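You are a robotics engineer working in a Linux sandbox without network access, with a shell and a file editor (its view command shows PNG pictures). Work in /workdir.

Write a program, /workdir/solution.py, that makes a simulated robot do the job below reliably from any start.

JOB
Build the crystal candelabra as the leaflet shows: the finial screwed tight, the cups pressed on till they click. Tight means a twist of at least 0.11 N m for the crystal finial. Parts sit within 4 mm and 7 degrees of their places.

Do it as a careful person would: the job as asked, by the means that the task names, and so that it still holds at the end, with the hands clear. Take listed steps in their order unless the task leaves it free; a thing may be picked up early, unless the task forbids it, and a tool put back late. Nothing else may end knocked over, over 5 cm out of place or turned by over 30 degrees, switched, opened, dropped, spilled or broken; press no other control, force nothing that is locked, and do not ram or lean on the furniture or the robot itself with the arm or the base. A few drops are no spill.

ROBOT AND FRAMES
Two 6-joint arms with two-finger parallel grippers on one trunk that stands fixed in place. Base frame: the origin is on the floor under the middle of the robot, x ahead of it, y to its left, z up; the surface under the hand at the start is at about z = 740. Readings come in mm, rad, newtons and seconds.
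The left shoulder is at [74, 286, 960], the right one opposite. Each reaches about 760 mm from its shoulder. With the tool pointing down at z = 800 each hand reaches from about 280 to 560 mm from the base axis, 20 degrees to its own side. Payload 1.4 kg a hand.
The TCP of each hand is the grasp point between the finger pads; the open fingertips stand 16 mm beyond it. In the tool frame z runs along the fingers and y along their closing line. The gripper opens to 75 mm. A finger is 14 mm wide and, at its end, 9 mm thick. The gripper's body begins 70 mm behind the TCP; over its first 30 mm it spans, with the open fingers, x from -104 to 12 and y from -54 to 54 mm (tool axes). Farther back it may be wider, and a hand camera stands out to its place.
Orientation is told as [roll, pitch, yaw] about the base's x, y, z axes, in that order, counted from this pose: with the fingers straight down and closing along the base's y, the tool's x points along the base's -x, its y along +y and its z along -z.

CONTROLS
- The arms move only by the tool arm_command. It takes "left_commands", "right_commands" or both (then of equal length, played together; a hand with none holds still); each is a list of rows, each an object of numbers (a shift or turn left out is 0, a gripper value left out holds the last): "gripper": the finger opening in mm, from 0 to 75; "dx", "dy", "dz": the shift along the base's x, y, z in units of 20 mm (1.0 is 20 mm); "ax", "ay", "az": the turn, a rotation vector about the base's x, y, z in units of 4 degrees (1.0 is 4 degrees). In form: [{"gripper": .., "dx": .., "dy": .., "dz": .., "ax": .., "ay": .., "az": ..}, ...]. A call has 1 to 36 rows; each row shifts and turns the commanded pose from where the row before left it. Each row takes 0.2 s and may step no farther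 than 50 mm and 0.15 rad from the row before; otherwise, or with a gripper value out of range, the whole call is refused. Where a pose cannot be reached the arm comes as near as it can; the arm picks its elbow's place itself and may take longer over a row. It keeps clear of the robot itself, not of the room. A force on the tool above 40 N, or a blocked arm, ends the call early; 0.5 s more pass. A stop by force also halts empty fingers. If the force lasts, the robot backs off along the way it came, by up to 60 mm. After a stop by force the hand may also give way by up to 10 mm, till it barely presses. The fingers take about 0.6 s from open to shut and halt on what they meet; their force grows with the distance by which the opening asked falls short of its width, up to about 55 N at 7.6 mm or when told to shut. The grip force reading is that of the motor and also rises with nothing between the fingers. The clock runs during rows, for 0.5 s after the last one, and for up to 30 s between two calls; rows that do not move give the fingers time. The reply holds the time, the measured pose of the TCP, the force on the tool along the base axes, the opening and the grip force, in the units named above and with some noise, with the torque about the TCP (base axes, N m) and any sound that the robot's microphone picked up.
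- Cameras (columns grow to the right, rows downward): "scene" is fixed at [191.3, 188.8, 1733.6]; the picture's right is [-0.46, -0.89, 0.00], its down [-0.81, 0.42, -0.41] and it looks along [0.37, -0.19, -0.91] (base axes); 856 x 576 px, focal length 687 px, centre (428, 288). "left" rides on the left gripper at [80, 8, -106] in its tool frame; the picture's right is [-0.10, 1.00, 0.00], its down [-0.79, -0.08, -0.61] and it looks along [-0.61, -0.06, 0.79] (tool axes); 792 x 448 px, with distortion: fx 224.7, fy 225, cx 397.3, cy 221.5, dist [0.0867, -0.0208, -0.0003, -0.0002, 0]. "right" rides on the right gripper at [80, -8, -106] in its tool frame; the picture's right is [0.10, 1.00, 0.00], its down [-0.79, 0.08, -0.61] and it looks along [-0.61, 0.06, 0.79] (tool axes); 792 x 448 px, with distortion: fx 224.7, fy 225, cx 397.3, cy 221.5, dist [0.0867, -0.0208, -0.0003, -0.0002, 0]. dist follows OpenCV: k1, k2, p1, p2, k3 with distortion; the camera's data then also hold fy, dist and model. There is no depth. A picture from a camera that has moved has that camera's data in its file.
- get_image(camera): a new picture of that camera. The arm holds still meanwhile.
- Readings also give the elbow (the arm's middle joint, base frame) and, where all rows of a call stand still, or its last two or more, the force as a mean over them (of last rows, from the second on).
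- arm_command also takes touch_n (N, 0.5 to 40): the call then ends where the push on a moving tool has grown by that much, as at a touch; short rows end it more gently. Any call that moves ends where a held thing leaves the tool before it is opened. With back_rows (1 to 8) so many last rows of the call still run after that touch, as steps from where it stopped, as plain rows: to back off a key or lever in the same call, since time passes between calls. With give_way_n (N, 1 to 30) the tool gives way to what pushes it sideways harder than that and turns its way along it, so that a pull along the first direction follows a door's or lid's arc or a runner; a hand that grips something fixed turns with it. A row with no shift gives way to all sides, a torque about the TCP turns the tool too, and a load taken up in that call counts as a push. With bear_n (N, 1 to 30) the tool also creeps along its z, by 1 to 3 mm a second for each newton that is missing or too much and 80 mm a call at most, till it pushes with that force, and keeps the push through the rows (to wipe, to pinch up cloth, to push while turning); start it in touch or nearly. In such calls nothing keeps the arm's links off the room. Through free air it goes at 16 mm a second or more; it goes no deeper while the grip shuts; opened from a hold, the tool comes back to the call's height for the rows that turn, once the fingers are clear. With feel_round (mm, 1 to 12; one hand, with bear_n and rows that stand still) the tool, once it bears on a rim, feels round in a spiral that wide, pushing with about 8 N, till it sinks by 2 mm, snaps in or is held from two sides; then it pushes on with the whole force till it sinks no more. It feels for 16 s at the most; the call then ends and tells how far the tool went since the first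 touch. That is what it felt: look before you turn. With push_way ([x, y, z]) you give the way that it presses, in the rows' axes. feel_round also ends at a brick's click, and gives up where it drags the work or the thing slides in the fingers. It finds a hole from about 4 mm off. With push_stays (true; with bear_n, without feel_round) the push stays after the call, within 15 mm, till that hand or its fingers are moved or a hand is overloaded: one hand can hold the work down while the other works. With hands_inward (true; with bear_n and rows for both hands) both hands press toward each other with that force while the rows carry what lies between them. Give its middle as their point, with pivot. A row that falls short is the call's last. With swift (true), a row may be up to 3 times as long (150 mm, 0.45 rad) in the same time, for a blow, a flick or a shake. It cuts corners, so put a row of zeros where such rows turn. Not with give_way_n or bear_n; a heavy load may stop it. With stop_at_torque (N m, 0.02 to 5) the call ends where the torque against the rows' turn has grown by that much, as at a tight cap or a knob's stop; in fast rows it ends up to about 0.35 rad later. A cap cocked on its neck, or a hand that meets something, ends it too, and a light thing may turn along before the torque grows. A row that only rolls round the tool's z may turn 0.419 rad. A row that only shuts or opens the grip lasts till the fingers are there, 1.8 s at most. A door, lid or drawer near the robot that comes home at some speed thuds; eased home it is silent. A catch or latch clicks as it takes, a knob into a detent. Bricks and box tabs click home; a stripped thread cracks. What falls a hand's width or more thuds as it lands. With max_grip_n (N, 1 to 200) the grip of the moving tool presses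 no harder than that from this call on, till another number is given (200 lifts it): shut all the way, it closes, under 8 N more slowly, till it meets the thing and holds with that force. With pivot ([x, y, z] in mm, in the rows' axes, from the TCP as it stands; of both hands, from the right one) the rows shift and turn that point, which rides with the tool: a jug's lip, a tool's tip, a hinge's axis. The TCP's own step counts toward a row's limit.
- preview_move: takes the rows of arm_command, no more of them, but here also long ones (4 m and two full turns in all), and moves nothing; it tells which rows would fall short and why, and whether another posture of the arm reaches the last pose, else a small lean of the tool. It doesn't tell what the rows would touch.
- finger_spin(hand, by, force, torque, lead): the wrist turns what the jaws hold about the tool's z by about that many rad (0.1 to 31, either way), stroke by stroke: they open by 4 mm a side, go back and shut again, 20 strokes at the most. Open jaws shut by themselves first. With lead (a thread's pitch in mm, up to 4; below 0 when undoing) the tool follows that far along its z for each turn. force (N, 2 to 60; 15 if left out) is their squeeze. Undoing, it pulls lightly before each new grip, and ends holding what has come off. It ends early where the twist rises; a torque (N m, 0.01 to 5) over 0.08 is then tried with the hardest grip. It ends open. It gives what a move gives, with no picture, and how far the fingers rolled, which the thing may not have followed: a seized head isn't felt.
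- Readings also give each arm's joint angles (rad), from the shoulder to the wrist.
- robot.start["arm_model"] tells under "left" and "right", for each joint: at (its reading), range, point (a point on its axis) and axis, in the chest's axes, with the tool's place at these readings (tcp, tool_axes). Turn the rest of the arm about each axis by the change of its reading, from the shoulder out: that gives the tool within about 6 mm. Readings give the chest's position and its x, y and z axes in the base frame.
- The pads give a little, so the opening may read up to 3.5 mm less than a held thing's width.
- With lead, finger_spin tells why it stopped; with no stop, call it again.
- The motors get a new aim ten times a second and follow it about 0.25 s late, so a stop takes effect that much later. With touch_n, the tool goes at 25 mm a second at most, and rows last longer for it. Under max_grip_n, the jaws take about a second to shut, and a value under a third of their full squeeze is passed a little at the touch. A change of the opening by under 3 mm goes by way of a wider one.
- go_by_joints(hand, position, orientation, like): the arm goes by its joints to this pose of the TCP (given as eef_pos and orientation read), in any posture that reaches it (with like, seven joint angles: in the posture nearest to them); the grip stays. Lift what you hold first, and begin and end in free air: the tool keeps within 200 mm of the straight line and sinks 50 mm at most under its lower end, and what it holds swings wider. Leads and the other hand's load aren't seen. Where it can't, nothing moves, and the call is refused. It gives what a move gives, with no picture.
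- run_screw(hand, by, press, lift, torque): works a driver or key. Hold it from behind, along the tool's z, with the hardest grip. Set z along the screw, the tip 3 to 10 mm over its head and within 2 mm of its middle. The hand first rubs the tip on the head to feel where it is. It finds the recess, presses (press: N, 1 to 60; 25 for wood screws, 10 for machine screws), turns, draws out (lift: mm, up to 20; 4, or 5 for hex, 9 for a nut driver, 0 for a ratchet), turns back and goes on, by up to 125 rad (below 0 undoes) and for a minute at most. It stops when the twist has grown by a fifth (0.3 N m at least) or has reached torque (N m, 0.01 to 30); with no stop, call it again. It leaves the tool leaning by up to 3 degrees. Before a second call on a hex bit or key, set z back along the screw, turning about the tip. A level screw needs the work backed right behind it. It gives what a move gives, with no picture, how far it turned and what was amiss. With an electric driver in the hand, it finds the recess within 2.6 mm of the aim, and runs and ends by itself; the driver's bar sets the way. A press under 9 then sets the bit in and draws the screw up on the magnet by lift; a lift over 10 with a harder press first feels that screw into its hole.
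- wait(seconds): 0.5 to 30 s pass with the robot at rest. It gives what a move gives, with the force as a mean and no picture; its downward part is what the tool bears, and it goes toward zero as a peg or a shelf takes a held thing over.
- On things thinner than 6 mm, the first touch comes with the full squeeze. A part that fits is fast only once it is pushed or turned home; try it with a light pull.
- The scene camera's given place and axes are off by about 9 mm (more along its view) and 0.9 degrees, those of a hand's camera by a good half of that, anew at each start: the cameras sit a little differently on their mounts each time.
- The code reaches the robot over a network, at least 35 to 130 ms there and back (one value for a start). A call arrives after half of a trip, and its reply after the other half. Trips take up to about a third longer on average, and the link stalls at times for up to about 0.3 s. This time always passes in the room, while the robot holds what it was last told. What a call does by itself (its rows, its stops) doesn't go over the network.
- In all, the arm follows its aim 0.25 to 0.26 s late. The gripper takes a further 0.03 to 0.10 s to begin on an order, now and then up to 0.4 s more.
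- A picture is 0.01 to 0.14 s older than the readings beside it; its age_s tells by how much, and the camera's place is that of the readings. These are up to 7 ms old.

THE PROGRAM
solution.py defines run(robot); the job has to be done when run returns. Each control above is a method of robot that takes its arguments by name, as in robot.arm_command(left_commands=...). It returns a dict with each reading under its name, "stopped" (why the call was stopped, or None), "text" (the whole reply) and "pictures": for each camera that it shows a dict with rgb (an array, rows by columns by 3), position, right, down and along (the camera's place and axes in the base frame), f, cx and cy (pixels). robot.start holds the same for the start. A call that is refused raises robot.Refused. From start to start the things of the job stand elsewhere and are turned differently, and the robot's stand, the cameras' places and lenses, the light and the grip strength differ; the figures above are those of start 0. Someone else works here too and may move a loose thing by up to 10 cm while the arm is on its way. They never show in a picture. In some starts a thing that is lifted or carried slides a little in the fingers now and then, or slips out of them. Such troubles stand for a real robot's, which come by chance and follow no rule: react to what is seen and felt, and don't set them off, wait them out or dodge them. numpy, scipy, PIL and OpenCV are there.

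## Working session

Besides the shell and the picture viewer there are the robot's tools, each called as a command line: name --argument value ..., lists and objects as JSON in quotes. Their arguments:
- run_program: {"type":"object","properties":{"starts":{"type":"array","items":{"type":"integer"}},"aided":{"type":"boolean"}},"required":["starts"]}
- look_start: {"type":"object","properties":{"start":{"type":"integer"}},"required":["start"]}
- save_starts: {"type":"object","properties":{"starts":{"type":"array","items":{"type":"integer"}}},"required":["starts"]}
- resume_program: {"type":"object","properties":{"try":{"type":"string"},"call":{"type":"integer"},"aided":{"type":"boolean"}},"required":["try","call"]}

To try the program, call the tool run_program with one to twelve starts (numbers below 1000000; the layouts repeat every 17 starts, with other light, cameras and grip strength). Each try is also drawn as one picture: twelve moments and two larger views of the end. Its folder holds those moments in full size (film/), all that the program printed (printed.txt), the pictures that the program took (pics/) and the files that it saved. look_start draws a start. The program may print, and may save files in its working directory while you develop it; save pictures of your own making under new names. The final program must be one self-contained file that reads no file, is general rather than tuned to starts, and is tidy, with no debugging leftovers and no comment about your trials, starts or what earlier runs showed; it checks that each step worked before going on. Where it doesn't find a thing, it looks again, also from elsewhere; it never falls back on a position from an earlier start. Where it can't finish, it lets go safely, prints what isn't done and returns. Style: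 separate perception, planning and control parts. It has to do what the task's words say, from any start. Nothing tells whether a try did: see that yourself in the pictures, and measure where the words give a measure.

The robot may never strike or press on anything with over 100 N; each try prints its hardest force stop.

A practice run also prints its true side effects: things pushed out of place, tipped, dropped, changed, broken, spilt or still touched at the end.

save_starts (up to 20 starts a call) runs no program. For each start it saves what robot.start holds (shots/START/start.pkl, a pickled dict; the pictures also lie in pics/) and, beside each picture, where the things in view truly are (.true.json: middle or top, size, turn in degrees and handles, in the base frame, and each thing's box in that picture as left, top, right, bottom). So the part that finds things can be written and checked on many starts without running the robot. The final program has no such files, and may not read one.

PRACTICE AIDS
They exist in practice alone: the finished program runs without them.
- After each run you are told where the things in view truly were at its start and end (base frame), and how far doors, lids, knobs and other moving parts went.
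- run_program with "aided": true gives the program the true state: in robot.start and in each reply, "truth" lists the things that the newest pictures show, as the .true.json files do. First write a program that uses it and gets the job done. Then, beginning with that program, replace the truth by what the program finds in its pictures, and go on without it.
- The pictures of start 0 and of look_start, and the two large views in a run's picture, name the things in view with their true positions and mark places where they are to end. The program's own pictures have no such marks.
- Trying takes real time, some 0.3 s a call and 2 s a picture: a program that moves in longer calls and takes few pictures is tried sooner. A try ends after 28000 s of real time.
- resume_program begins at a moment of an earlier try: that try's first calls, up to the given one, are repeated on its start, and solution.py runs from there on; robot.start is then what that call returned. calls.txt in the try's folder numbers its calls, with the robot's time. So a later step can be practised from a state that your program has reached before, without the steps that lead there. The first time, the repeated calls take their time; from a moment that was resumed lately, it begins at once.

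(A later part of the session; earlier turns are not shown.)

```bash
cd /workdir && cat src/38_scene.py src/35_find.py
```

```text
def crowded(body, things):
    """Whether one of the things takes up the room of this one."""
    for thing in things:
        points = unplace(body.world, place(thing.world, thing.kind.skin))
        within = np.hypot(*points[:, :2].T) < min(body.kind.radius, 60) - 5
        if (within & (np.abs(points[:, 2] - body.kind.height / 2) < body.kind.height / 2 - 2)).any():
            return True
    return False


class Trouble(Exception):
    """A step did not work. The message says what was seen or felt."""


class Impasse(Exception):
    """There is no way on."""


class Scene:
    """What is known of the mat and the things on it, kept up to date from the hand cameras."""

    SEEN, SURELY_SEEN = 0.3, 0.45

    def __init__(self, link, arms):
        self.link, self.arms, self.mat = link, arms, None
        self.kit = [kind.body(np.eye(4)) for kind in (FOOT, RACK) + LEAFLET_ORDER
                    for _ in range(kind.count)]
        self.foot, self.rack, self.crown = (
            next(thing for thing in self.kit if thing.kind is kind) for kind in (FOOT, RACK, CROWN))
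        self.seats, self.holes = leaflet_seats(self.foot, self.crown), rack_holes(self.rack)
        self.missing, self.refuted = list(self.kit), []

    @property
    def things(self):
        """The things whose places are known."""
        missing = set(self.missing)
        return [thing for thing in self.kit if missing.isdisjoint(thing.lineage())]

    @property
    def level(self):
        return self.mat.position[2]

    def ground(self, points):
        """The height of the mat or the table under each of the points."""
        beside = (np.abs(unplace(self.mat.world, points)[:, :2]) > MAT_SIZE / 2 + 2).any(axis=1)
        return self.level - MAT_THICKNESS * beside

    def occupant(self, seat):
        for thing in self.kit:
            if thing.kind is seat.kind and thing.parent is seat.bearer and thing not in self.missing:
                if np.linalg.norm(thing.position - seat.point()) < 20:
                    return thing
        return None

    def unfinished(self):
        """The seats that lack their part, or whose part is yet to be made fast.

        They come in the leaflet's order, and within a step from the far side to the near.
        """
        seats = [seat for seat in self.seats for part in [self.occupant(seat)]
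                 if not part or (seat.kind in (FINIAL, CUP) and not part.fixed)]
        return sorted(seats, key=lambda seat: (LEAFLET_ORDER.index(seat.kind),
                                               -np.linalg.norm(seat.point()[:2])))

    def seat_for(self, part):
        return next(seat for seat in self.unfinished() if seat.kind is part.kind)

    def spares(self, kind):
        return [thing for thing in self.things
                if thing.kind is kind and thing.parent in (None, self.rack)]

    def hands(self):
        return [piece for arm in self.arms for piece in arm.gripper.pieces]

    def views(self, arms):
        return [View(self.link.picture(arm.side), arm.gripper.camera) for arm in arms]

    def find_mat(self, views):
        """Fixes the common frame by the mat, as both hands see it."""
        rough = rough_mat(views, TABLE_HEIGHT)
        if rough is None:
            return False
        guesses = [arm.gripper.world for arm in self.arms]
        results = []
        for nudge in ((0, 0), (25, 0), (-25, 0), (0, 30), (0, -30)):
            mat = Body('mat', MAT, rough @ pose((*nudge, 0)))
            for arm, guess in zip(self.arms, guesses):
                arm.gripper.world = guess
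            loose = {mat: freedom(60, 0, 8, lift=12),
                     **{arm.gripper: freedom(6, 3, 3) for arm in self.arms}}
            outlines = fit(views, [mat], loose, (50, 30, 16, 8, 3), self.hands())
            results.append((min(outline.support(mat)[0] for outline in outlines), mat,
                            [(arm.gripper.world, arm.gripper.doubt) for arm in self.arms]))
            if results[-1][0] > 0.55:
                break
        support, mat, hands = max(results, key=first)
        for arm, guess, (frame, doubt) in zip(self.arms, guesses, hands):
            arm.gripper.world, arm.gripper.doubt = (frame if support > self.SEEN else guess), doubt
            if support > self.SEEN:
                arm.learn()
        self.mat = mat if support > self.SEEN else None
        return self.mat is not None

    def look(self, arms, loose=None, reaches=(10, 5, 3), guesses=None):
        """Takes a picture with each arm, and fits the hands and the loose things to them.

        Guesses lists, for some of the loose things, other poses on their bearers to start from.
        """
        loose, guesses, views = loose or {}, guesses or {}, self.views(arms)
        hands = {arm.gripper: arm.doubt() for arm in arms}
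        grippers = [arm.gripper for arm in self.arms]
        unsure = [thing for thing in self.things if any(
            body in grippers or body in guesses or loose.get(body, [0])[0] > 2 for body in thing.lineage())]
        steady = [self.mat] + [thing for thing in self.things if thing not in unsure]
        wide = max(doubt[:3].max() + 200 * doubt[3:].max() for doubt in hands.values())
        fit(views, steady, hands, (30, 16, 8) if wide > 9 else (14, 7), self.hands() + unsure)
        for _ in range(2):
            for body, frames in guesses.items():
                others = self.hands() + [thing for thing in self.things if thing is not body]
                choose_guess(views, body, [body.local] + frames, loose[body], others)
            outlines = fit(views, [self.mat] + self.things, {**hands, **loose}, reaches, self.hands())
            gone = [thing for thing in self.things if thing.parent is None and verdict(outlines, thing) < 0]
            if not [thing for thing in gone if self.follow(views, thing)]:
                break
        for arm, outline in zip(arms, outlines):
            if outline.quality() > self.SEEN:
                arm.learn()
            arm.refresh()
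        return outlines

    def follow(self, views, thing):
        """Looks round its old place for a thing that seems to have been moved. Tells if it was found."""
        if lean_of(thing.world) > 10 * DEG:
            return False
        others = [other for other in self.things if thing not in other.lineage()]
        floor = pose(thing.position, self.mat.world[:3, :3])
        found = self.strewn(views, thing.kind, [0], floor, (125, 125), others + self.hands())
        for score, body in sorted(found, key=first, reverse=True):
            if score > self.SURELY_SEEN and not crowded(body, others):
                self.adopt(thing, body)
                return True
        return False

    def snapshot(self, arm):
        """A view from where the arm is now, that stays valid when the arm has moved on."""
        view = self.look([arm])[0].view
        view.camera = Body('camera', world=view.camera.world)
        view.covers = [Body(piece.name, piece.solids, piece.world) for piece in self.hands()
                       if piece is not arm.gripper.camera]
        return view

    def strewn(self, views, kind, leans, floor, area, others):
        """Bodies of the kind that may lie within an area about the floor's origin, with scores."""
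        blinds = [blind_spots(view, others) for view in views]
        places = grid(kind, floor, area)
        places[:, 2] = self.ground(places)
        return [(score + 0.03 * (lean == 0), body) for lean in leans
                for score, body in candidates(views, blinds, kind, places, others, lean)]

    def seated(self, views, seat):
        """A body in the seat, after its score."""
        body = seat.kind.body(seat.frame())
        body.rest_on(seat.bearer)
        yaws = np.arange(0, seat.kind.yaw_period or 1e-6, 10 * DEG)
        guesses = [body.local @ upright(0, 0, 0, yaw) for yaw in yaws]
        slack = freedom(0.7, 0.7, 5 * (len(yaws) > 1), lift=3 if seat in self.seats else 0.3)
        return choose_guess(views, body, guesses, slack, self.things), body

    def take_stock(self, views, least, fallen):
        """Checks the loose things against the views, and seeks those that are missing.

        A find needs the least score. Only with fallen are things sought that are not upright.
        """
        for thing in self.kit:
            held = isinstance(thing.parent, Gripper) or (thing.kind in BEADS and thing.parent is self.foot)
            if thing in self.things and not thing.fixed and not held:
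                others = [other for other in self.things if other is not thing]
                outlines = fit(views, [thing], {thing: freedom(1, lift=0)}, (4, 3), others)
                if verdict(outlines, thing) and mean_support(outlines, thing) < self.SEEN:
                    self.lose(thing)
        for group in ((FOOT,), (RACK,), (CROWN,), (DROP, CANDLE), BEADS + (FINIAL, CUP)):
            found = []
            for kind in {thing.kind for thing in self.missing if thing.kind in group}:
                found += [self.seated(views, seat) for seat in self.holes + self.open_seats()
                          if seat.kind is kind and seat.bearer in self.things and not self.occupant(seat)]
                if fallen or not kind.sunk:
                    found += self.strewn(views, kind, kind.rests if fallen else [0], self.mat.world,
                                         MAT_SIZE / 2 + (110 if fallen else 40), self.things)
            found = [(score - self.discredit(body), body) for score, body in found]
            for score, body in sorted(found, key=first, reverse=True):
                thing = next((thing for thing in self.missing if thing.kind is body.kind), None)
                if thing and score > least and (body.parent or not crowded(body, self.things)):
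                    self.adopt(thing, body)

    def open_seats(self):
        """The seats that the work has got as far as."""
        due = self.unfinished()
        stage = LEAFLET_ORDER.index(due[0].kind) if due else len(LEAFLET_ORDER)
        return [seat for seat in self.seats if LEAFLET_ORDER.index(seat.kind) <= stage]

    def discredit(self, body):
        """What it counts against a find that a closer look has shown nothing there before."""
        return 0.08 * sum(kind is body.kind and alike(kind, frame, body.world)
                          for kind, frame in self.refuted)

    def adopt(self, thing, body):
        """Takes the body that was found for the thing. The round foot keeps the mat's axes."""
        thing.parent = body.parent
        thing.world = pose(body.position, self.mat.world[:3, :3]) if thing is self.foot else body.world
        if thing in self.missing:
            self.missing.remove(thing)

    def lose(self, thing):
        if not isinstance(thing.parent, Gripper):
            self.refuted.append((thing.kind, thing.world))
        thing.rest_on(None)
        self.missing.append(thing)
def mean_support(outlines, body):
    """How well all the views together bear the body out, from 0 to 1."""
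    shares, counts = np.array([outline.support(body) for outline in outlines]).T
    return shares @ counts / (counts.sum() + 8)


def calibrate_mount(gripper, views):
    """Finds where the camera truly sits on the hand, from the outlines of the open fingers."""
    camera, marks = gripper.camera, gripper.fingers + [gripper.rail]
    stated, results = gripper.stated_mount, []
    for x, z in ((0, 0), (-7, 0), (7, 0), (0, -9), (0, 9), (-7, 9), (7, 9), (-7, -9), (7, -9)):
        camera.local = shifted(stated, (x, 0, z))
        outlines = fit(views, marks, {camera: freedom(6, 0.4, 0.4)}, (40, 20, 10, 4), clear=True)
        results.append((min(mean_support(outlines, mark) for mark in marks), camera.local))
    camera.local = pose(max(results, key=first)[1][:3, 3], stated[:3, :3])
    outlines = fit(views, marks, {camera: freedom(6, 0.4, 0.4)}, (5, 3), clear=True)
    return min(mean_support(outlines, finger) for finger in gripper.fingers)


def rough_mat(views, height):
    """The pose at which a mat of its size covers the most felt in the views, or None."""
    points = []
    for view in views:
        mask = cv2.morphologyEx(np.uint8(view.colours['felt'] > 0.6), cv2.MORPH_OPEN, np.ones((5, 5)))
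        rows, columns = np.nonzero(mask[::3, ::3])
        if len(rows):
            points.append(view.on_level(3 * np.c_[columns, rows], height)[:, :2])
    if sum(map(len, points)) < 300:
        return None
    points, cell, best = np.vstack(points), 8.0, (0, None)
    middle, bins = np.median(points, axis=0), np.arange(-75.5, 76) * cell
    for yaw in np.arange(-90, 90, 3) * DEG:
        axes = turn(UP * yaw)[:2, :2]
        felt = np.float32(np.histogram2d(*((points - middle) @ axes).T, bins)[0] > 0)
        cover = cv2.GaussianBlur(cv2.blur(felt, tuple(int(n) for n in MAT_SIZE[::-1] / cell)), (0, 0), 2)
        if cover.max() > best[0]:
            centre = (np.array(np.unravel_index(cover.argmax(), cover.shape)) - 75) * cell
            best = (cover.max(), upright(*middle + axes @ centre, height, yaw))
    return best[1]


def sweep(view, body, places, blind, tolerance):
    """For the body shifted to each place: how many of its rim's points the view bears out,
    and how many it should show."""
    found, expected = np.zeros((2, len(places)))
    home = body.world
    tiles = np.unique(np.round(places[:, :2] / 80), axis=0, return_inverse=True)[1].ravel()
    for tile in np.unique(tiles):
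        chosen = np.nonzero(tiles == tile)[0]
        body.world = pose(places[chosen].mean(axis=0), home[:3, :3])
        outline = Outline(view, [body], spacing=4, clear=len(body.solids) < 3)
        rim = np.nonzero(outline.rim & (outline.colour != ''))[0]
        rim = rim[::len(rim) // 70 + 1]
        if not len(rim):
            continue
        pixels = view.project(outline.points[rim] + (places[chosen] - body.position)[:, None])
        across = outline.normal[rim] * (1 + tolerance * np.linalg.norm(outline.rate[rim], axis=1))[:, None]
        inner, outer = view.read(view.rgb, pixels - across), view.read(view.rgb, pixels + across)
        contrast = ((inner - outer) ** 2).sum(axis=2)
        trust = contrast / (contrast + (8 + 0.1 * inner.mean(axis=2)) ** 2)
        for colour in set(outline.colour[rim]):
            mine = outline.colour[rim] == colour
            inside = view.read(view.colours[colour], (pixels - across)[:, mine])
            outside = view.read(view.colours[colour], (pixels + across)[:, mine])
            trust[:, mine] *= inside * (1 - 0.7 * outside)
        seen = view.shows(pixels) * (1 - view.read(blind, pixels))
        found[chosen], expected[chosen] = (trust * seen).sum(axis=1), seen.sum(axis=1)
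    body.world = home
    return found, expected


def blind_spots(view, bodies):
    """An image that is 1 where one of the bodies stands before the mat."""
    step = 4
    pixels = np.stack(np.meshgrid(*(np.arange(0, n, step) + 1.5 for n in view.size)), -1)
    ends = view.camera.position + 2000 * unit(view.rays(pixels))
    hidden = view.hidden(ends, bodies).reshape(pixels.shape[:2])
    return cv2.resize(np.float32(hidden), tuple(view.size))


def coverage(views, blinds, marks, places):
    """For the marks, points with a colour each, shifted to each place: the share that show it."""
    found, expected = np.zeros((2, len(places)))
    for view, blind in zip(views, blinds):
        for point, colour in marks:
            pixels = view.project(places + point)
            u, v = np.clip(pixels.round(), 0, view.size - 1).astype(int).T
            seen = view.shows(pixels) * (1 - blind[v, u])
            found += seen * view.colours[colour][v, u]
            expected += seen
    return found / (expected + 0.25 * len(marks))


def marks_in(kind, frame, count):
    marks = [(point, solid.colour) for solid in kind.solids if solid.colour
             for point in place(frame, solid.centre + 0.6 * (solid.skin() - solid.centre))]
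    return [marks[int(i)] for i in np.linspace(0, len(marks) - 1, count + 2)[1:-1]]


def grid_step(kind):
    return float(np.clip(kind.radius / 15, 3, 7))


def grid(kind, floor, area):
    """Places on the floor, within a half length and a half width of its origin."""
    x, y = np.meshgrid(*(np.arange(-half, half, grid_step(kind)) for half in area))
    return place(floor, np.c_[x.ravel(), y.ravel(), np.zeros(x.size)])


def attitudes(kind, lean):
    """The poses that a thing of the kind can have over a place, with that lean."""
    if np.sin(lean) > 0.1:
        yaws = np.arange(0, 2 * np.pi, 10 / kind.height)
    else:
        yaws = np.arange(0, kind.yaw_period or 1e-6, grid_step(kind) / kind.radius)
    return [upright(0, 0, 0, yaw) @ kind.resting(lean) for yaw in yaws]


def likely_poses(views, blinds, kind, places, frames):
    """Of a kind's poses over the places, those that suit the views best, each with its score."""
    if len(frames) > 1:
        main = max(kind.solids, key=lambda solid: solid.radius) if kind is FINIAL else kind.solids[0]
        middle = UP * place(frames[0], main.centre)[2]
        fitting = coverage(views, blinds, [(middle, main.colour)], places)
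        if main.colour == 'pale':
            fitting *= coverage(views, blinds, [(middle, 'odd')], places)
        places = places[np.argsort(-fitting)[:700]]
    count = 24 if kind.yaw_period else 8
    covered = np.array([coverage(views, blinds, marks_in(kind, frame, count), places)
                        for frame in frames])
    least = 0.22 if kind.sunk else 0.3
    if len(frames) > 1:
        least = np.sort(covered, axis=None)[-40 if kind.yaw_period else -3000]
    guesses = []
    for frame, likely in zip(frames, covered >= least):
        if likely.any():
            origins = places[likely] + frame[:3, 3]
            found, expected = np.sum([sweep(view, kind.body(frame), origins, blind,
                                            0.55 * grid_step(kind))
                                      for view, blind in zip(views, blinds)], axis=0)
            scores = found / (expected + 12)
            guesses += [(scores[i], pose(origins[i], frame[:3, :3])) for i in np.argsort(-scores)[:900]]
    return sorted(guesses, key=first, reverse=True)


def alike(kind, a, b):
    """Whether two poses of a thing are too close to be worth trying both."""
    apart = place(a, UP * kind.height / 2) - place(b, UP * kind.height / 2)
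    return np.linalg.norm(apart) < np.clip(kind.radius, 14, 40) and a[:3, 2] @ b[:3, 2] > 0.9


def candidates(views, blinds, kind, places, others, lean=0.0):
    """Bodies of the kind, with that lean on one of the places, each with how well it is seen."""
    frames = attitudes(kind, lean)
    results, tried = [], []
    for score, frame in likely_poses(views, blinds, kind, places, frames):
        if len(results) >= 3 * kind.count + 4 or score < 0.12:
            break
        if not any(alike(kind, frame, other) for other in tried):
            body = kind.body(frame)
            slack = freedom(grid_step(kind), 0, 5 * (len(frames) > 1), lift=0)
            outlines = fit(views, [body], {body: slack}, (6, 3), others)
            results.append(((score + mean_support(outlines, body)) / 2, body))
            tried += [frame, body.world]
    return results


def slips_of(part):
    """Poses in the hand that a part may have after sliding down or swinging between the pads."""
    hand = part.parent.world
    moves = ((4, 0), (8, 0), (12, 0), (17, 0), (23, 0), (0, 8), (0, -8), (0, 18), (0, -18), (8, 8), (8, -8))
    return [inverse(hand) @ raised(turned(part.world, hand[:3, 1] * swung * DEG, hand[:3, 3]), -slid)
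            for slid, swung in moves]


def topplings_of(part):
    """Other poses in which a part on the floor could be resting at the same place."""
    kind, axis = part.kind, part.world[:3, 2]
    middle = place(part.world, UP * kind.height / 2)
    floor = upright(*middle[:2], place(part.world, kind.skin)[:, 2].min(), np.arctan2(axis[1], axis[0]))
    if kind.height > 4 * kind.radius:
        return [turned(part.world, UP * np.pi, middle)]
    return [floor @ upright(0, 0, 0, yaw) @ kind.resting(lean) for lean in kind.rests
            for yaw in np.arange(0, 360 if np.sin(lean) > 0.1 else 1, 45) * DEG]
```

```bash
cd /workdir && cat src/50_plan.py
```

```text
# ========================================================================= planning

LOOK_HEIGHT, HOVER = 55.0, 20.0


def tool_axes(yaw, tilt):
    """The fingers pointing down, tilted forward and then turned about the vertical."""
    return turn(UP * yaw) @ turn((0, -tilt, 0)) @ FINGERS_DOWN


def yaw_and_tilt(hand):
    return np.arctan2(-hand[0, 1], hand[1, 1]), np.arctan2(-hand[2, 0], -hand[2, 2])


def grip_on(kind, yaw, tilt):
    """The pose of the hand that holds a part, in the part's frame."""
    axes = tool_axes(yaw, tilt)
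    return pose(UP * kind.grip_height - axes[:, 2] * kind.grip_depth, axes)


def centred(held, kind):
    """A part's pose in the tool frame once the closing fingers have lined it up between them."""
    middle = place(held, UP * kind.grip_height)
    held = turned(held, swing(held[:3, 2], held[:3, 2] * (1, 0, 1)), middle)
    return shifted(held, middle * (0, -1, 0))


def between(start, end, spacing):
    """Poses from start to end at about that spacing, a degree counting as 5 mm."""
    step = difference(end, start)
    count = int(np.ceil(max(np.linalg.norm(step[:3]), 290 * np.linalg.norm(step[3:]), 1) / spacing))
    return [stepped(start, step * k / count) for k in range(1, count + 1)]


def carrying(hand, part, goal):
    """The hand's pose that brings the part which it holds to the goal, with the least turn."""
    held = hand @ part.local
    hand = turned(hand, swing(held[:3, 2], goal[:3, 2]), held[:3, 3])
    if part.kind.yaw_period:
        twist = wrapped(yaw_of(goal) - yaw_of(hand @ part.local), part.kind.yaw_period)
        hand = turned(hand, UP * twist, held[:3, 3])
    return shifted(hand, goal[:3, 3] - held[:3, 3])


class Space:
    """The room that one hand has among the things, the other arm and further points.

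    Whatever lies close to the rest, the spot on which a part is taken or set, is left out.
    """

    LEAST_STRAIN, ARM_GAP = 0.68, 12.0

    def __init__(self, scene, arm, opening=None, leave=(), other_arm=True, points=(), rest=None):
        gripper = arm.gripper
        self.scene, self.arm = scene, arm
        self.shells = gripper.shells(arm.width if opening is None else opening)
        clouds = [np.reshape(points, (-1, 3))]
        for thing in scene.things:
            if thing.parent is gripper and thing not in leave:
                self.shells += [(thing.local, hull) for hull in thing.kind.envelope]
            elif thing not in leave:
                clouds.append(place(thing.world, thing.kind.skin))
        self.points = np.vstack(clouds)
        if rest is not None:
            offsets = self.points - rest
            self.points = self.points[(np.hypot(*offsets[:, :2].T) > 32) | (np.abs(offsets[:, 2] + 7) > 9)]
        self.pads = np.zeros(len(self.points))
        for other in scene.arms:
            if other_arm and other is not arm:
                skin = other.skin(other.gripper.world)
                self.points = np.vstack([self.points, skin])
                self.pads = np.r_[self.pads, np.full(len(skin), self.ARM_GAP)]
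        self.corners = np.vstack([place(frame, hull.corners) for frame, hull in self.shells])

    def clearance(self, hand, enough=30.0):
        """The distance from the hand in that pose to the nearest thing, or to the leaflet."""
        points = unplace(hand, self.points)
        beyond = unplace(self.scene.mat.world, place(hand, self.corners))[:, 0].max()
        nearest = min(enough, MAT_SIZE[0] / 2 + 70 - beyond)
        for frame, hull in self.shells:
            offsets = points - place(frame, hull.centre)
            near = np.einsum('ij,ij->i', offsets, offsets) < (hull.radius + nearest + self.ARM_GAP) ** 2
            if near.any():
                nearest = min(nearest, (hull.distance(unplace(frame, points[near])) - self.pads[near]).min())
        return nearest

    def height(self, hand):
        corners = place(hand, self.corners)
        return (corners[:, 2] - self.scene.ground(corners)).min()

    def strain(self, poses):
        """A cost for working in these poses: high near the joints' stops or near other things."""
        gap, margin = 25.0, 0.5
        for hand in poses[::-1]:
            gap = self.clearance(hand, gap)
            if gap < 1.5 or self.height(hand) < -1:
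                return np.inf
        for hand in (poses[0], poses[-2], poses[-1]):
            margin = min(margin, self.arm.margin(hand))
            if margin < 0.02:
                return np.inf
        return 0.1 / margin + 12 / gap

    def route(self, goal):
        """The shortest clear way to the goal through a few raised or drawn-in poses.

        The room that it leaves may be as small as that at either end, but grows away from them.
        """
        ends = (self.arm.gripper.world, goal)
        if self.clearance(goal) < 0:
            raise Trouble(f'the place for the {self.arm.side} hand is not free')
        tops = max(end[2, 3] for end in ends) + np.array([0, 35, 70, 120])
        sides = []
        for end in ends:
            inward = unit((self.arm.shoulder - end[:3, 3]) * (1, 1, 0))
            sides.append([end] + [shifted(end, UP * max(top - end[2, 3], 0) + inward * back)
                                  for top in (0, *tops) for back in (0, 70, 140) if top > end[2, 3] or back])
        ways = sorted(([ends[0], a, b, goal] for a in sides[0] for b in sides[1]), key=lambda way: sum(
            np.linalg.norm(a[:3, 3] - b[:3, 3]) + 10 * (a is not b) for a, b in zip(way, way[1:])))
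        room_at_ends = np.array([(self.clearance(end), self.height(end)) for end in ends]) - 2
        places, shortfalls = np.array([end[:3, 3] for end in ends]), {}

        def shortfall(a, b):
            """By how much the leg from a to b lacks room at the worst; infinite if much."""
            if (id(a), id(b)) not in shortfalls:
                worst = 0.0
                for hand in [] if a is b else between(a, b, 14):
                    away = np.linalg.norm(places - hand[:3, 3], axis=1)
                    needed = np.minimum((room_at_ends + 0.2 * away[:, None]).min(axis=0), 24)
                    worst = max(worst, needed[0] - self.clearance(hand, 24), needed[1] - self.height(hand))
                    if worst > 10:
                        break
                reached = worst < 10 and all(self.arm.margin(hand) > 0 for hand in between(a, b, 90))
                shortfalls[id(a), id(b)] = worst if reached else np.inf
            return shortfalls[id(a), id(b)]

        for allowed in (0.5, 5, 10):
            for start, a, b, _ in ways:
                if all(shortfall(*leg) < allowed for leg in ((start, a), (b, goal), (a, b))):
                    return [hand for hand in (a, b) if hand is not start and hand is not goal] + [goal]
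        raise Trouble(f'the {self.arm.side} hand has no clear way')


def bearing(arm, point):
    return np.arctan2(*(point - arm.shoulder)[1::-1])


def awkwardness(arm, hand):
    """A cost for how far the hand is turned away from the direction in which its arm reaches."""
    off = wrapped(yaw_and_tilt(hand)[0] - bearing(arm, hand[:3, 3]))
    return 0.5 * off ** 2 if abs(off) < 112 * DEG else np.inf


def least_strained(space, options, bound=np.inf):
    """Of the options, each a cost and poses, the one with the least sum of cost and strain."""
    best = (bound, None)
    for cost, poses in sorted(options, key=first):
        if cost + Space.LEAST_STRAIN < best[0]:
            best = min(best, (cost + space.strain(poses), poses), key=first)
    return best if best[1] else (np.inf, None)


def ledge_under(kind, point):
    """Where a part that stands or hangs with its base at the point is borne."""
    return point + UP * kind.sunk * (kind is DROP)


def release_height(seat, grip):
    """How far above its place a part is let go. The hand must not meet the rod or the mat."""
    if seat.kind not in BEADS:
        return 2.0 if seat.kind is DROP else 0.0
    over_rod = seat.depth - grip[2, 3] - 56 / max(-grip[2, 2], 0.1)
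    over_mat = 15 - seat.local[2, 3] - place(grip, (102, 0, -95))[2]
    return max(0.0, over_rod, over_mat)


def seating_space(scene, arm, part, seat):
    return Space(scene, arm, part.kind.width + 12, [part], False,
                 rest=ledge_under(part.kind, seat.point()))


def choose_seating(space, seat, grip):
    """The easiest poses through which a hand with that grip seats a part, after their cost."""
    if seat.kind.yaw_period:
        spins = np.arange(4) * seat.kind.yaw_period
    else:
        spins = (bearing(space.arm, seat.point()) - yaw_of(seat.frame()) - yaw_and_tilt(grip)[0]
                 + np.arange(-96, 97, 12) * DEG)
    options = []
    for spin in spins if 10 * DEG < yaw_and_tilt(grip)[1] < 108 * DEG else []:
        high, low = (seat.frame(height) @ upright(0, 0, 0, spin) @ grip
                     for height in (seat.depth + HOVER, release_height(seat, grip)))
        options.append((awkwardness(space.arm, low),
                        [high, *between(high, low, 30), drawn_back(low, 45)]))
    return least_strained(space, options)


def settlings(kind, tilt):
    """Ways to set down a part held at that tilt: cost, the hand's tilt and turn, the part's rest.

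    The best leave it upright, or else lying with its top away from the arm.
    """
    options = []
    for rest in {*kind.rests, *-kind.rests}:
        lying = abs(np.sin(rest)) > 0.1
        tolerance = 15 * DEG if lying else 32 * DEG * kind.radius / kind.height
        for hand_tilt in {np.clip(wrapped(tilt - rest), -limit * DEG, (15 + limit) * DEG)
                          for limit in (15, 30)}:
            miss = wrapped(tilt - rest - hand_tilt) / tolerance
            for off in np.array([0, 40, -40, 70, -70, 100, -100]) * DEG:
                top = lying * wrapped(off + np.pi * (rest < 0))
                cost = 0.5 * rest ** 2 + 1.2 * top ** 2 + miss ** 2 + 0.3 * off ** 2
                options.append((cost, hand_tilt, off, rest))
    return sorted(options)


def choose_set_down(scene, arm, part):
    """Poses through which the hand sets its part down on the mat, with room to take it anew."""
    kind = part.kind
    taken = np.vstack([place(thing.world, thing.kind.skin) for thing in scene.things
                       if thing is not part])
    ways, options = settlings(kind, yaw_and_tilt(inverse(part.local))[1])[:12], []
    for spot in place(scene.mat.world, [(x, y, 0) for x in (-110, -70, -30, 40)
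                                        for y in range(-300, 301, 40)]):
        room = np.hypot(*(taken - spot)[:, :2].T).min() - max(kind.radius, kind.height / 2)
        away = np.linalg.norm((spot - arm.shoulder)[:2])
        for cost, tilt, off, rest in ways if room > 15 and away < 500 else []:
            yaw = bearing(arm, spot) + off
            hand = pose(rotation=tool_axes(yaw, tilt))
            hand = shifted(hand, spot - place(hand @ part.local, UP * kind.height / 2))
            lowest = np.r_[place(hand @ part.local, kind.skin), place(hand, FINGERTIPS)][:, 2].min()
            hand = raised(hand, scene.level + 1.5 - lowest)
            again = pose(spot + UP * 20, tool_axes(yaw + np.pi * (rest < 0), (-10 if rest else 40) * DEG))
            options.append((cost + 60 / room + away / 200, [
                raised(hand, LOOK_HEIGHT), raised(again, LOOK_HEIGHT), again, hand, drawn_back(hand, 45)]))
    poses = least_strained(Space(scene, arm, kind.width + 12, [part], False), options)[1]
    if poses is None:
        raise Trouble(f'there is no room to set the {part.name} down')
    return poses[0], poses[-2]


def takings(arm, part, frame, tilt):
    """Ways to take a part in that frame at that tilt against it: their cost and the hand's poses.

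    The hand comes from above, or else from behind.
    """
    kind, on_end = part.kind, abs(frame[2, 2]) > 0.97
    x, y, _ = (heading(bearing(arm, frame[:3, 3])) if on_end else -UP) @ frame[:3, :3]
    floor = place(frame, kind.skin)[:, 2].min()
    lift = max(LOOK_HEIGHT, kind.sunk + 15 if part.parent else 0)
    options = []
    for yaw in np.arctan2(y, x) + np.arange(0, 360, 12 if on_end else 180) * DEG:
        hand = frame @ grip_on(kind, yaw, tilt)
        hand = raised(hand, max(0, floor + 1.5 - place(hand, FINGERTIPS)[:, 2].min()))
        cost, (yaw, hand_tilt) = awkwardness(arm, hand), yaw_and_tilt(hand)
        if np.isfinite(cost) and -38 * DEG < hand_tilt < 63 * DEG:
            ways = [(0, UP)] + [(1.5, unit(0.35 * UP - heading(yaw)))] * (part.parent is None)
            options += [(cost + extra, [shifted(hand, way * lift), shifted(hand, way * 25), hand])
                        for extra, way in ways]
    return options


class Taking:
    """How an arm takes a part that it sees in that frame: the hand's opening and its poses."""

    def __init__(self, arm, part, frame, opening, poses):
        self.arm, self.part, self.frame, self.opening, self.poses = arm, part, frame, opening, poses
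        self.grip = inverse(frame) @ poses[-1]
        self.way_out = unit(poses[0][:3, 3] - poses[-1][:3, 3])


def easiest_taking(scene, part, seat, narrow, bound):
    """The cost of the easiest way to take the part for its seat, if under the bound, and that way.

    A grip with which the hand can't seat the part is the last choice, for it needs setting down.
    With narrow, the fingers open less, and may brush what stands beside the part.
    """
    kind, best = part.kind, (bound, None)
    tilts = [(0.15 * rank, tilt) for rank, tilt in enumerate(seat.tilts)]
    tilts += sorted((1.5 + min(abs(tilt - seat.tilts[0]), 1.5), tilt)
                    for tilt in np.arange(-180, 180, 10) * DEG)
    frames = [part.world] + [kind.flipped(part.world)] * (kind in BEADS)
    for arm in sorted(scene.arms, key=lambda arm: np.linalg.norm(part.position - arm.shoulder)):
        crossing = max(0, -part.position[1] * np.sign(arm.shoulder[1])) / 50
        at_part = Space(scene, arm, kind.width + (3 if narrow else 20), [part], False,
                        rest=ledge_under(kind, part.position) if part.parent else None)
        at_seat = seating_space(scene, arm, part, seat)
        for (tilt_cost, tilt), frame in itertools.product(tilts, frames):
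            spare = best[0] - crossing - tilt_cost - Space.LEAST_STRAIN
            options = takings(arm, part, frame, tilt) if spare > Space.LEAST_STRAIN else []
            for group in [[option] for option in options] if kind.yaw_period else [options]:
                cost, poses = least_strained(at_part, group, spare)
                if poses:
                    taking = Taking(arm, part, frame, kind.width + (11 if narrow else 20), poses)
                    onward = min(choose_seating(at_seat, seat, taking.grip)[0],
                                 10 + 2 * settlings(kind, tilt)[0][0])
                    best = min(best, (crossing + tilt_cost + cost + onward, taking), key=first)
    return best


def choose_taking(scene, parts):
    """How to take one of the parts, upright and near ones first, or else one that is in the way."""
    parts = sorted(parts, key=lambda part: np.linalg.norm(part.position[:2]) + 1000 * lean_of(part.world))
    neighbours = sorted((thing for thing in scene.things if thing.parent is None
                         and thing.kind.width and thing.kind is not CROWN and thing not in parts),
                        key=lambda thing: np.linalg.norm(thing.position - parts[0].position))
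    neighbours = [thing for thing in neighbours
                  if np.linalg.norm(thing.position - parts[0].position) < 60 + parts[0].kind.height]
    for group, narrow in itertools.product((parts, neighbours), (False, True)):
        best = (np.inf, None)
        for order, part in enumerate(group):
            cost, taking = easiest_taking(scene, part, scene.seat_for(part), narrow, best[0] - 2 * order)
            if taking:
                best = (cost + 2 * order, taking)
        if best[1]:
            return best[1]
    raise Trouble(f'no hand can take the {parts[0].name}')


def choose_watch_pose(scene, arm, worker, poses, opening, points):
    """A pose from which the arm's camera sees the points across the working hand's line of sight.

    The working hand goes through the poses, and works in the first.
    """
    target = points.mean(axis=0)
    swept = np.vstack([worker.skin(hand, opening) for hand in poses])
    space = Space(scene, arm, FULL_OPENING, other_arm=False, points=np.vstack([swept, points]))
    covers = [Body('', [hull], poses[0] @ frame) for frame, hull in worker.gripper.shells(opening)]
    covers += [thing for thing in scene.things if worker.gripper not in thing.lineage()]
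    other_sight = unit((target - place(poses[0], worker.gripper.camera.local[:3, 3])) * (1, 1, 0))
    options = [arm.gripper.world]
    for yaw in bearing(arm, target) + np.array([-60, -40, -20, 0, 20, 40, 60]) * DEG:
        for tilt, back, up in ((25, 70, 50), (25, 105, 70), (35, 80, 30), (35, 115, 50),
                               (35, 150, 70), (35, 190, 80)):
            options.append(pose(target - heading(yaw) * back + UP * up, tool_axes(yaw, tilt * DEG)))
    costs = []
    for hand in options:
        eye = hand @ arm.gripper.camera.local
        sight = target - eye[:3, 3]
        costs.append(np.linalg.norm(sight) / 120 + 2.5 * (unit(sight * (1, 1, 0)) @ other_sight) ** 2
                     + 6 * (1 - unit(sight) @ eye[:3, 2]) - 0.4 * (hand is options[0]))
    best = (np.inf, None)
    for i in np.argsort(costs):
        hand = options[i]
        if costs[i] < best[0] and space.clearance(hand) > 25 and arm.margin(hand) > 0.03:
            own = [Body('', [hull], hand @ frame) for frame, hull in arm.gripper.shells(FULL_OPENING)[1:]]
            hidden = behind(place(hand, arm.gripper.camera.local[:3, 3]), points, covers + own)
            best = min(best, (costs[i] + 3 * hidden.mean(), hand), key=first)
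    if best[1] is None:
        raise Trouble(f'the {arm.side} hand finds no place to watch from')
    return best[1]


def park_pose(arm):
    """A pose high on the arm's own side, clear of all the work."""
    side = np.sign(arm.shoulder[1])
    return pose((340, 270 * side, TABLE_HEIGHT + 260), tool_axes(-20 * DEG * side, 25 * DEG))


def lookouts(scene, arm, tour):
    """Free poses from which the hand's camera looks over its side of the mat, a set for each tour."""
    sign, space = np.sign(arm.shoulder[1]), Space(scene, arm, 20, other_arm=False)
    spots = (((-110, 230, 215, 0), (-130, 110, 215, -10)),
             ((-40, 300, 190, -35), (-150, 40, 190, -25), (0, 170, 230, -45)),
             ((-170, 300, 200, 15), (-60, 200, 170, 30), (-170, 150, 160, -40)))[tour % 3]
    poses = []
    for ahead, across, height, yaw in spots:
        hands = [scene.mat.world @ pose((ahead - back, sign * across, height), tool_axes(sign * yaw * DEG, 18 * DEG))
                 for back in (0, 40, 80)]
        poses += [hand for hand in hands if space.clearance(hand) > 25 and arm.margin(hand) > 0.03][:1]
    return poses


def stroke_range(space, seat, tilt):
    """The widest run of yaws through which the hand can turn a part on its seat."""
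    yaws = bearing(space.arm, seat.point()) - yaw_of(seat.frame()) + np.arange(-60, 61, 10) * DEG
    hands = [seat.frame(4) @ grip_on(seat.kind, yaw, tilt) for yaw in yaws]
    free = [space.arm.margin(hand) > 0.08 and space.clearance(hand) > 8 for hand in hands]
    runs = [(j - i, yaws[i], yaws[j]) for i in range(len(yaws)) for j in range(i + 2, len(yaws))
            if all(free[i:j + 1])]
    if not runs:
        raise Trouble(f'there is no room to turn the {seat.kind.name}')
    return max(runs)[1:]
```

```bash
cd /workdir && cat src/60_control.py src/40_arm_model.py
```

```text
# ========================================================================== control


class Resistance(Trouble):
    """A turn has ended at the torque that was asked for."""


class Link:
    """The robot, its latest readings, and what its microphone has heard."""

    def __init__(self, robot):
        self.robot, self.readings, self.heard = robot, robot.start, []

    def _take(self, reply):
        self.readings = reply
        self.heard += [line for line in reply['text'].split('\n') if line.startswith('heard')]

    def command(self, **arguments):
        """Returns why the move ended early or fell short, if it did."""
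        try:
            self._take(self.robot.arm_command(**arguments))
        except self.robot.Refused as refusal:
            raise Trouble(f'the robot refused a move: {refusal}')
        short = [line for line in self.readings['text'].split('\n') if 'out of reach' in line]
        return self.readings['stopped'] or ' '.join(short)

    def wait(self, seconds):
        self._take(self.robot.wait(seconds=seconds))

    def hears(self, sound):
        return any(sound in line for line in self.heard)

    def picture(self, camera):
        return self.robot.get_image(camera=camera)['pictures'][camera]


class Arm:
    """One arm. It takes true poses in the scene's frame and allows for its own errors."""

    MAX_ROWS = 36
    STIFFNESS = np.array([80.0, 80, 80, 10, 10, 10])
    FRICTION_LAG = np.array([3.5, 8.5, 7, 10, 3, 3]) / 1000

    def __init__(self, link, side):
        self.link, self.side = link, side
        self.chain = Chain(link.readings, side)
        self.shoulder = self.chain.points[0]
        self.deviation = Deviation(self.chain)
        self.aim, self.lead = self.reading, np.zeros(6)
        picture = link.readings['pictures'][side]
        axes = turn(rotvec_of(np.array([picture[key] for key in ('right', 'down', 'along')]).T))
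        self.gripper = Gripper(side, self.reading, pose(picture['position'], axes))

    def read(self, name):
        return np.array(self.link.readings[f'{self.side}_{name}'], float)

    @property
    def reading(self):
        return pose(self.read('eef_pos'),
                    Rotation.from_euler('xyz', self.read('orientation')).as_matrix() @ FINGERS_DOWN)

    @property
    def angles(self):
        return self.read('joint angles')[self.chain.used]

    @property
    def width(self):
        return float(self.read('width'))

    def refresh(self):
        self.gripper.world = stepped(self.reading, self.deviation.at(self.angles)[0])
        self.gripper.open_to(self.width)

    def doubt(self):
        return 1.5 * self.deviation.at(self.angles)[1] + freedom(0.7, 0.15, 0.15)

    def learn(self):
        """Takes the gripper's present pose as what a picture has shown."""
        self.deviation.learn(self.angles, difference(self.gripper.world, self.reading),
                             self.gripper.doubt)

    def _solve(self, hand):
        """The reading and the joint angles at which the hand truly has that pose."""
        angles = self.angles
        for _ in range(2):
            reading = stepped(hand, -self.deviation.at(angles)[0])
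            solved = self.chain.solve(reading, angles)
            if solved is None:
                return reading, None
            angles = solved
        return stepped(hand, -self.deviation.at(angles)[0]), angles

    def margin(self, hand):
        angles = self.chain.solve(stepped(hand, -difference(self.gripper.world, self.reading)), self.angles)
        return -1.0 if angles is None else self.chain.margin(angles)

    def skin(self, hand, opening=None):
        """Points on the hand and the forearm, with the hand in that pose."""
        points = place(hand, self.gripper.skin(self.width if opening is None else opening))
        angles = self._solve(hand)[1]
        if angles is None:
            return points
        elbow, wrist = self.chain.forward(angles)[2][2:4]
        return np.vstack([points, tube(elbow, wrist, 50).skin()])

    def _joint_step(self, angles, change):
        return difference(self.chain.forward(angles + change)[0], self.chain.forward(angles)[0])

    def _windup(self, angles, push):
        """How far the joints' aims must lead for the hand to push straight down with that force."""
        return -push / 1000 * self.chain.forward(angles)[1][2] / self.STIFFNESS

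    def spring(self, push):
        return self._joint_step(self.angles, self._windup(self.angles, push))

    def _track_play(self, last_steps, motion):
        """Keeps up with how far each joint's aim leads it, and with the flanks of the backlash."""
        jacobian, deviation = self.chain.forward(self.angles)[1], self.deviation
        for change in np.linalg.solve(jacobian, last_steps.T).T:
            self.lead = np.clip(self.lead + change, -self.FRICTION_LAG, self.FRICTION_LAG)
        if np.linalg.norm(motion[:3]) < 12 and np.linalg.norm(motion[3:]) < 2 * DEG:
            change = np.linalg.solve(jacobian[:3, :3], motion[:3])
            deviation.flanks = np.clip(deviation.flanks + change / deviation.BACKLASH, -1, 1)
        else:
            deviation.flanks = (self.lead / self.FRICTION_LAG)[:3]

    def play(self, aims, grip=None, **options):
        """Sends one row for each aim."""
        while aims:
            batch, aims = aims[:self.MAX_ROWS], aims[self.MAX_ROWS:]
            steps = [difference(b, a) / np.repeat([20, 4 * DEG], 3)
                     for a, b in zip([self.aim] + batch, batch)]
            rows = [dict(zip(('dx', 'dy', 'dz', 'ax', 'ay', 'az'), map(float, step))) for step in steps]
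            if grip is not None:
                rows[0]['gripper'] = float(np.clip(grip, 0, FULL_OPENING))
            before = self.reading
            stopped = self.link.command(**{f'{self.side}_commands': rows}, **options)
            self._track_play(np.array(steps[-4:]) * np.repeat([20, 4 * DEG], 3), difference(self.reading, before))
            self.aim = self.reading if stopped else batch[-1]
            self.refresh()
            if stopped:
                raise (Resistance if 'torque grew' in stopped else Trouble)(
                    f'the {self.side} hand stopped: {stopped}')

    def move(self, poses, pace=30.0, grip=None, push=0.0, corners=False, **options):
        """Goes through the poses by at most pace a row, aiming ahead by what friction holds back."""
        aims, before = [self.aim], self.angles
        for hand in poses:
            reading, angles = self._solve(hand)
            if angles is not None:
                lag = np.clip(angles - before, -self.FRICTION_LAG, self.FRICTION_LAG)
                reading = stepped(reading, self._joint_step(angles, lag + self._windup(angles, push)))
                before = angles
            aims += aims[-1:] * (corners and len(aims) > 1) + between(aims[-1], reading, pace)
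        if len(aims) > 3:
            aims.insert(-1, stepped(aims[-2], 0.7 * difference(aims[-1], aims[-2])))
            aims.insert(1, stepped(aims[0], 0.3 * difference(aims[1], aims[0])))
        self.play(aims[1:], grip, **options)

    def _stiff_rates(self, body):
        """How a body that rides on the hand shifts with each of the arm's three stiff joints."""
        jacobian = self.chain.forward(self.angles)[1]
        return (jacobian[:3] + np.cross(jacobian[3:].T, body.position - self.gripper.position).T)[:, :3]

    def inch(self, body, shift, pace=8.0, boldness=0.6):
        """Shifts such a body a little, taking up that share of the joints' play on the way."""
        rates = self._stiff_rates(body)
        change = np.linalg.solve(rates, shift)
        worthwhile = np.abs(change) * np.linalg.norm(rates, axis=0) > 0.3
        change += boldness * worthwhile * (np.sign(change) * self.FRICTION_LAG[:3] - self.lead[:3])
        goal = stepped(self.aim, self._joint_step(self.angles, np.r_[change, 0, 0, 0]))
        self.play(between(self.aim, goal, pace) + [goal])

    def steer(self, body, goal, sideways, upwards=1.5):
        """Lets such a body glide down until it is that near the goal, working against friction.

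        A joint that has overshot takes up less of its play the next time.
        """
        origin = self.aim[:3, 3] + goal - body.position
        boldness, ways = np.full(3, 0.6), np.zeros(3)
        for _ in range(16):
            error = goal - body.position
            if np.linalg.norm(error[:2]) < sideways and abs(error[2]) < upwards:
                return
            if np.linalg.norm(self.aim[:3, 3] + error - origin) > 22:
                break
            shift = np.r_[error[:2], max(error[2], -3) if abs(error[2]) > upwards else min(error[2], 0)]
            way = np.sign(np.linalg.solve(self._stiff_rates(body), shift))
            boldness[way * ways < 0] *= 0.6
            self.inch(body, shift, boldness=boldness)
            ways = way
        if np.linalg.norm((goal - body.position) / (sideways, sideways, upwards)) > 2.5:
            raise Trouble(f'the {self.side} hand does not get to its place')

    def set_grip(self, width, **options):
        self.play([self.aim], width, **options)
class Chain:
    """An arm's joints, as the robot describes them."""

    def __init__(self, start, side):
        model = start['arm_model'][side]
        self.used = np.nonzero(np.any(model['axis'], axis=1))[0]
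        chest = pose(start['chest position'], np.array(start['chest axes']).T)
        self.rest = np.array(model['at'])[self.used]
        self.low, self.high = np.array(model['range'])[self.used].T
        self.points = place(chest, model['point'])[self.used]
        self.axes = unit(np.array(model['axis'])[self.used] @ chest[:3, :3].T)
        self.tool = chest @ pose(model['tcp'], turn(rotvec_of(np.array(model['tool_axes']).T)))

    def forward(self, angles):
        """The tool's pose, its Jacobian, and a point on each joint's axis."""
        rotation, shift = np.eye(3), np.zeros(3)
        points, axes = np.zeros((2, len(angles), 3))
        for i, change in enumerate(angles - self.rest):
            points[i], axes[i] = rotation @ self.points[i] + shift, rotation @ self.axes[i]
            rotation = rotation @ turn(self.axes[i] * change)
            shift = points[i] - rotation @ self.points[i]
        tool = pose(shift, rotation) @ self.tool
        return tool, np.c_[np.cross(axes, tool[:3, 3] - points), axes].T, points

    def solve(self, goal, angles):
        """The joint angles nearest to the given ones that reach the goal, or None."""
        scale = np.repeat([1, 200], 3)
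        for _ in range(25):
            tool, jacobian, _ = self.forward(angles)
            error, jacobian = difference(goal, tool) * scale, jacobian * scale[:, None]
            if np.abs(error).max() < 0.3:
                return angles
            step = np.linalg.solve(jacobian.T @ jacobian + 20 * np.eye(6), jacobian.T @ error)
            moved = np.clip(angles + step / max(1, 2 * np.abs(step).max()), self.low, self.high)
            if np.abs(moved - angles).max() < 1e-4:
                break
            angles = moved
        return None

    def margin(self, angles):
        """How far the nearest joint is from its stop, or the elbow from being stretched out."""
        return min((angles - self.low).min(), (self.high - angles).min(), angles[2] - 0.35)


class Deviation:
    """How the hand's true pose differs from the motors' reading, learnt from the pictures.

    A Kalman filter holds the big joints' backlash, the joints' offsets, their sag, the offsets of
    hand and base, and a remainder that counts only near the pose of the last picture. Flanks
    tells for each big joint, from -1 to 1, on which side of its backlash it stands.
    """

    BACKLASH = np.array([1.0, 0.6, 0.5]) / 1000
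    LASTING = np.r_[0.6 * BACKLASH, np.full(6, 2 * DEG), 0.005, 0.005, 0.02, np.full(3, 4),
                    np.full(3, DEG), np.full(3, 8)]
    PASSING = freedom(0.9, 0.2, 0.2)
    LINK_WEIGHTS = np.array([0, 12.7, 9.8, 3.9, 3.9, 6.9])

    def __init__(self, chain):
        self.chain, self.seen_at, self.flanks = chain, np.eye(4), np.zeros(3)
        self.state = np.r_[self.BACKLASH, np.zeros(len(self.LASTING) + 3)]
        self.covariance = np.diag(np.r_[self.LASTING, self.PASSING] ** 2)

    def _model(self, angles):
        tool, jacobian, points = self.chain.forward(angles)
        centres = (points + np.vstack([points[1:], tool[:3, 3]])) / 2
        torques = [self.LINK_WEIGHTS[i:] @ np.cross(centres[i:] - points[i], -UP)
                   @ jacobian[3:, i] / 1000 for i in (1, 2, 3)]
        rates = np.hstack([-jacobian[:, :3] * self.flanks, jacobian, jacobian[:, 1:4] * torques,
                           np.kron(np.eye(2), tool[:3, :3]), np.eye(6, 3), np.eye(6)])
        away = np.linalg.norm(difference(tool, self.seen_at) * np.repeat([1, 200], 3))
        keep = np.r_[np.ones(len(self.LASTING)), np.full(6, np.exp(-away / 120))]
        covariance = self.covariance * np.outer(keep, keep)
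        covariance[-6:, -6:] += np.diag((1.02 - keep[-1] ** 2) * self.PASSING ** 2)
        return tool, rates, self.state * keep, covariance

    def at(self, angles):
        """The step from the read pose to the true one, and its standard deviation."""
        _, rates, state, covariance = self._model(angles)
        return rates @ state, np.sqrt(np.diag(rates @ covariance @ rates.T))

    def learn(self, angles, step, doubt):
        self.seen_at, rates, state, covariance = self._model(angles)
        noise = np.diag(doubt ** 2 + freedom(0.1, 0.02, 0.02) ** 2)
        gain = covariance @ rates.T @ np.linalg.inv(rates @ covariance @ rates.T + noise)
        self.state = state + gain @ (step - rates @ state)
        self.covariance = covariance - gain @ rates @ covariance
```

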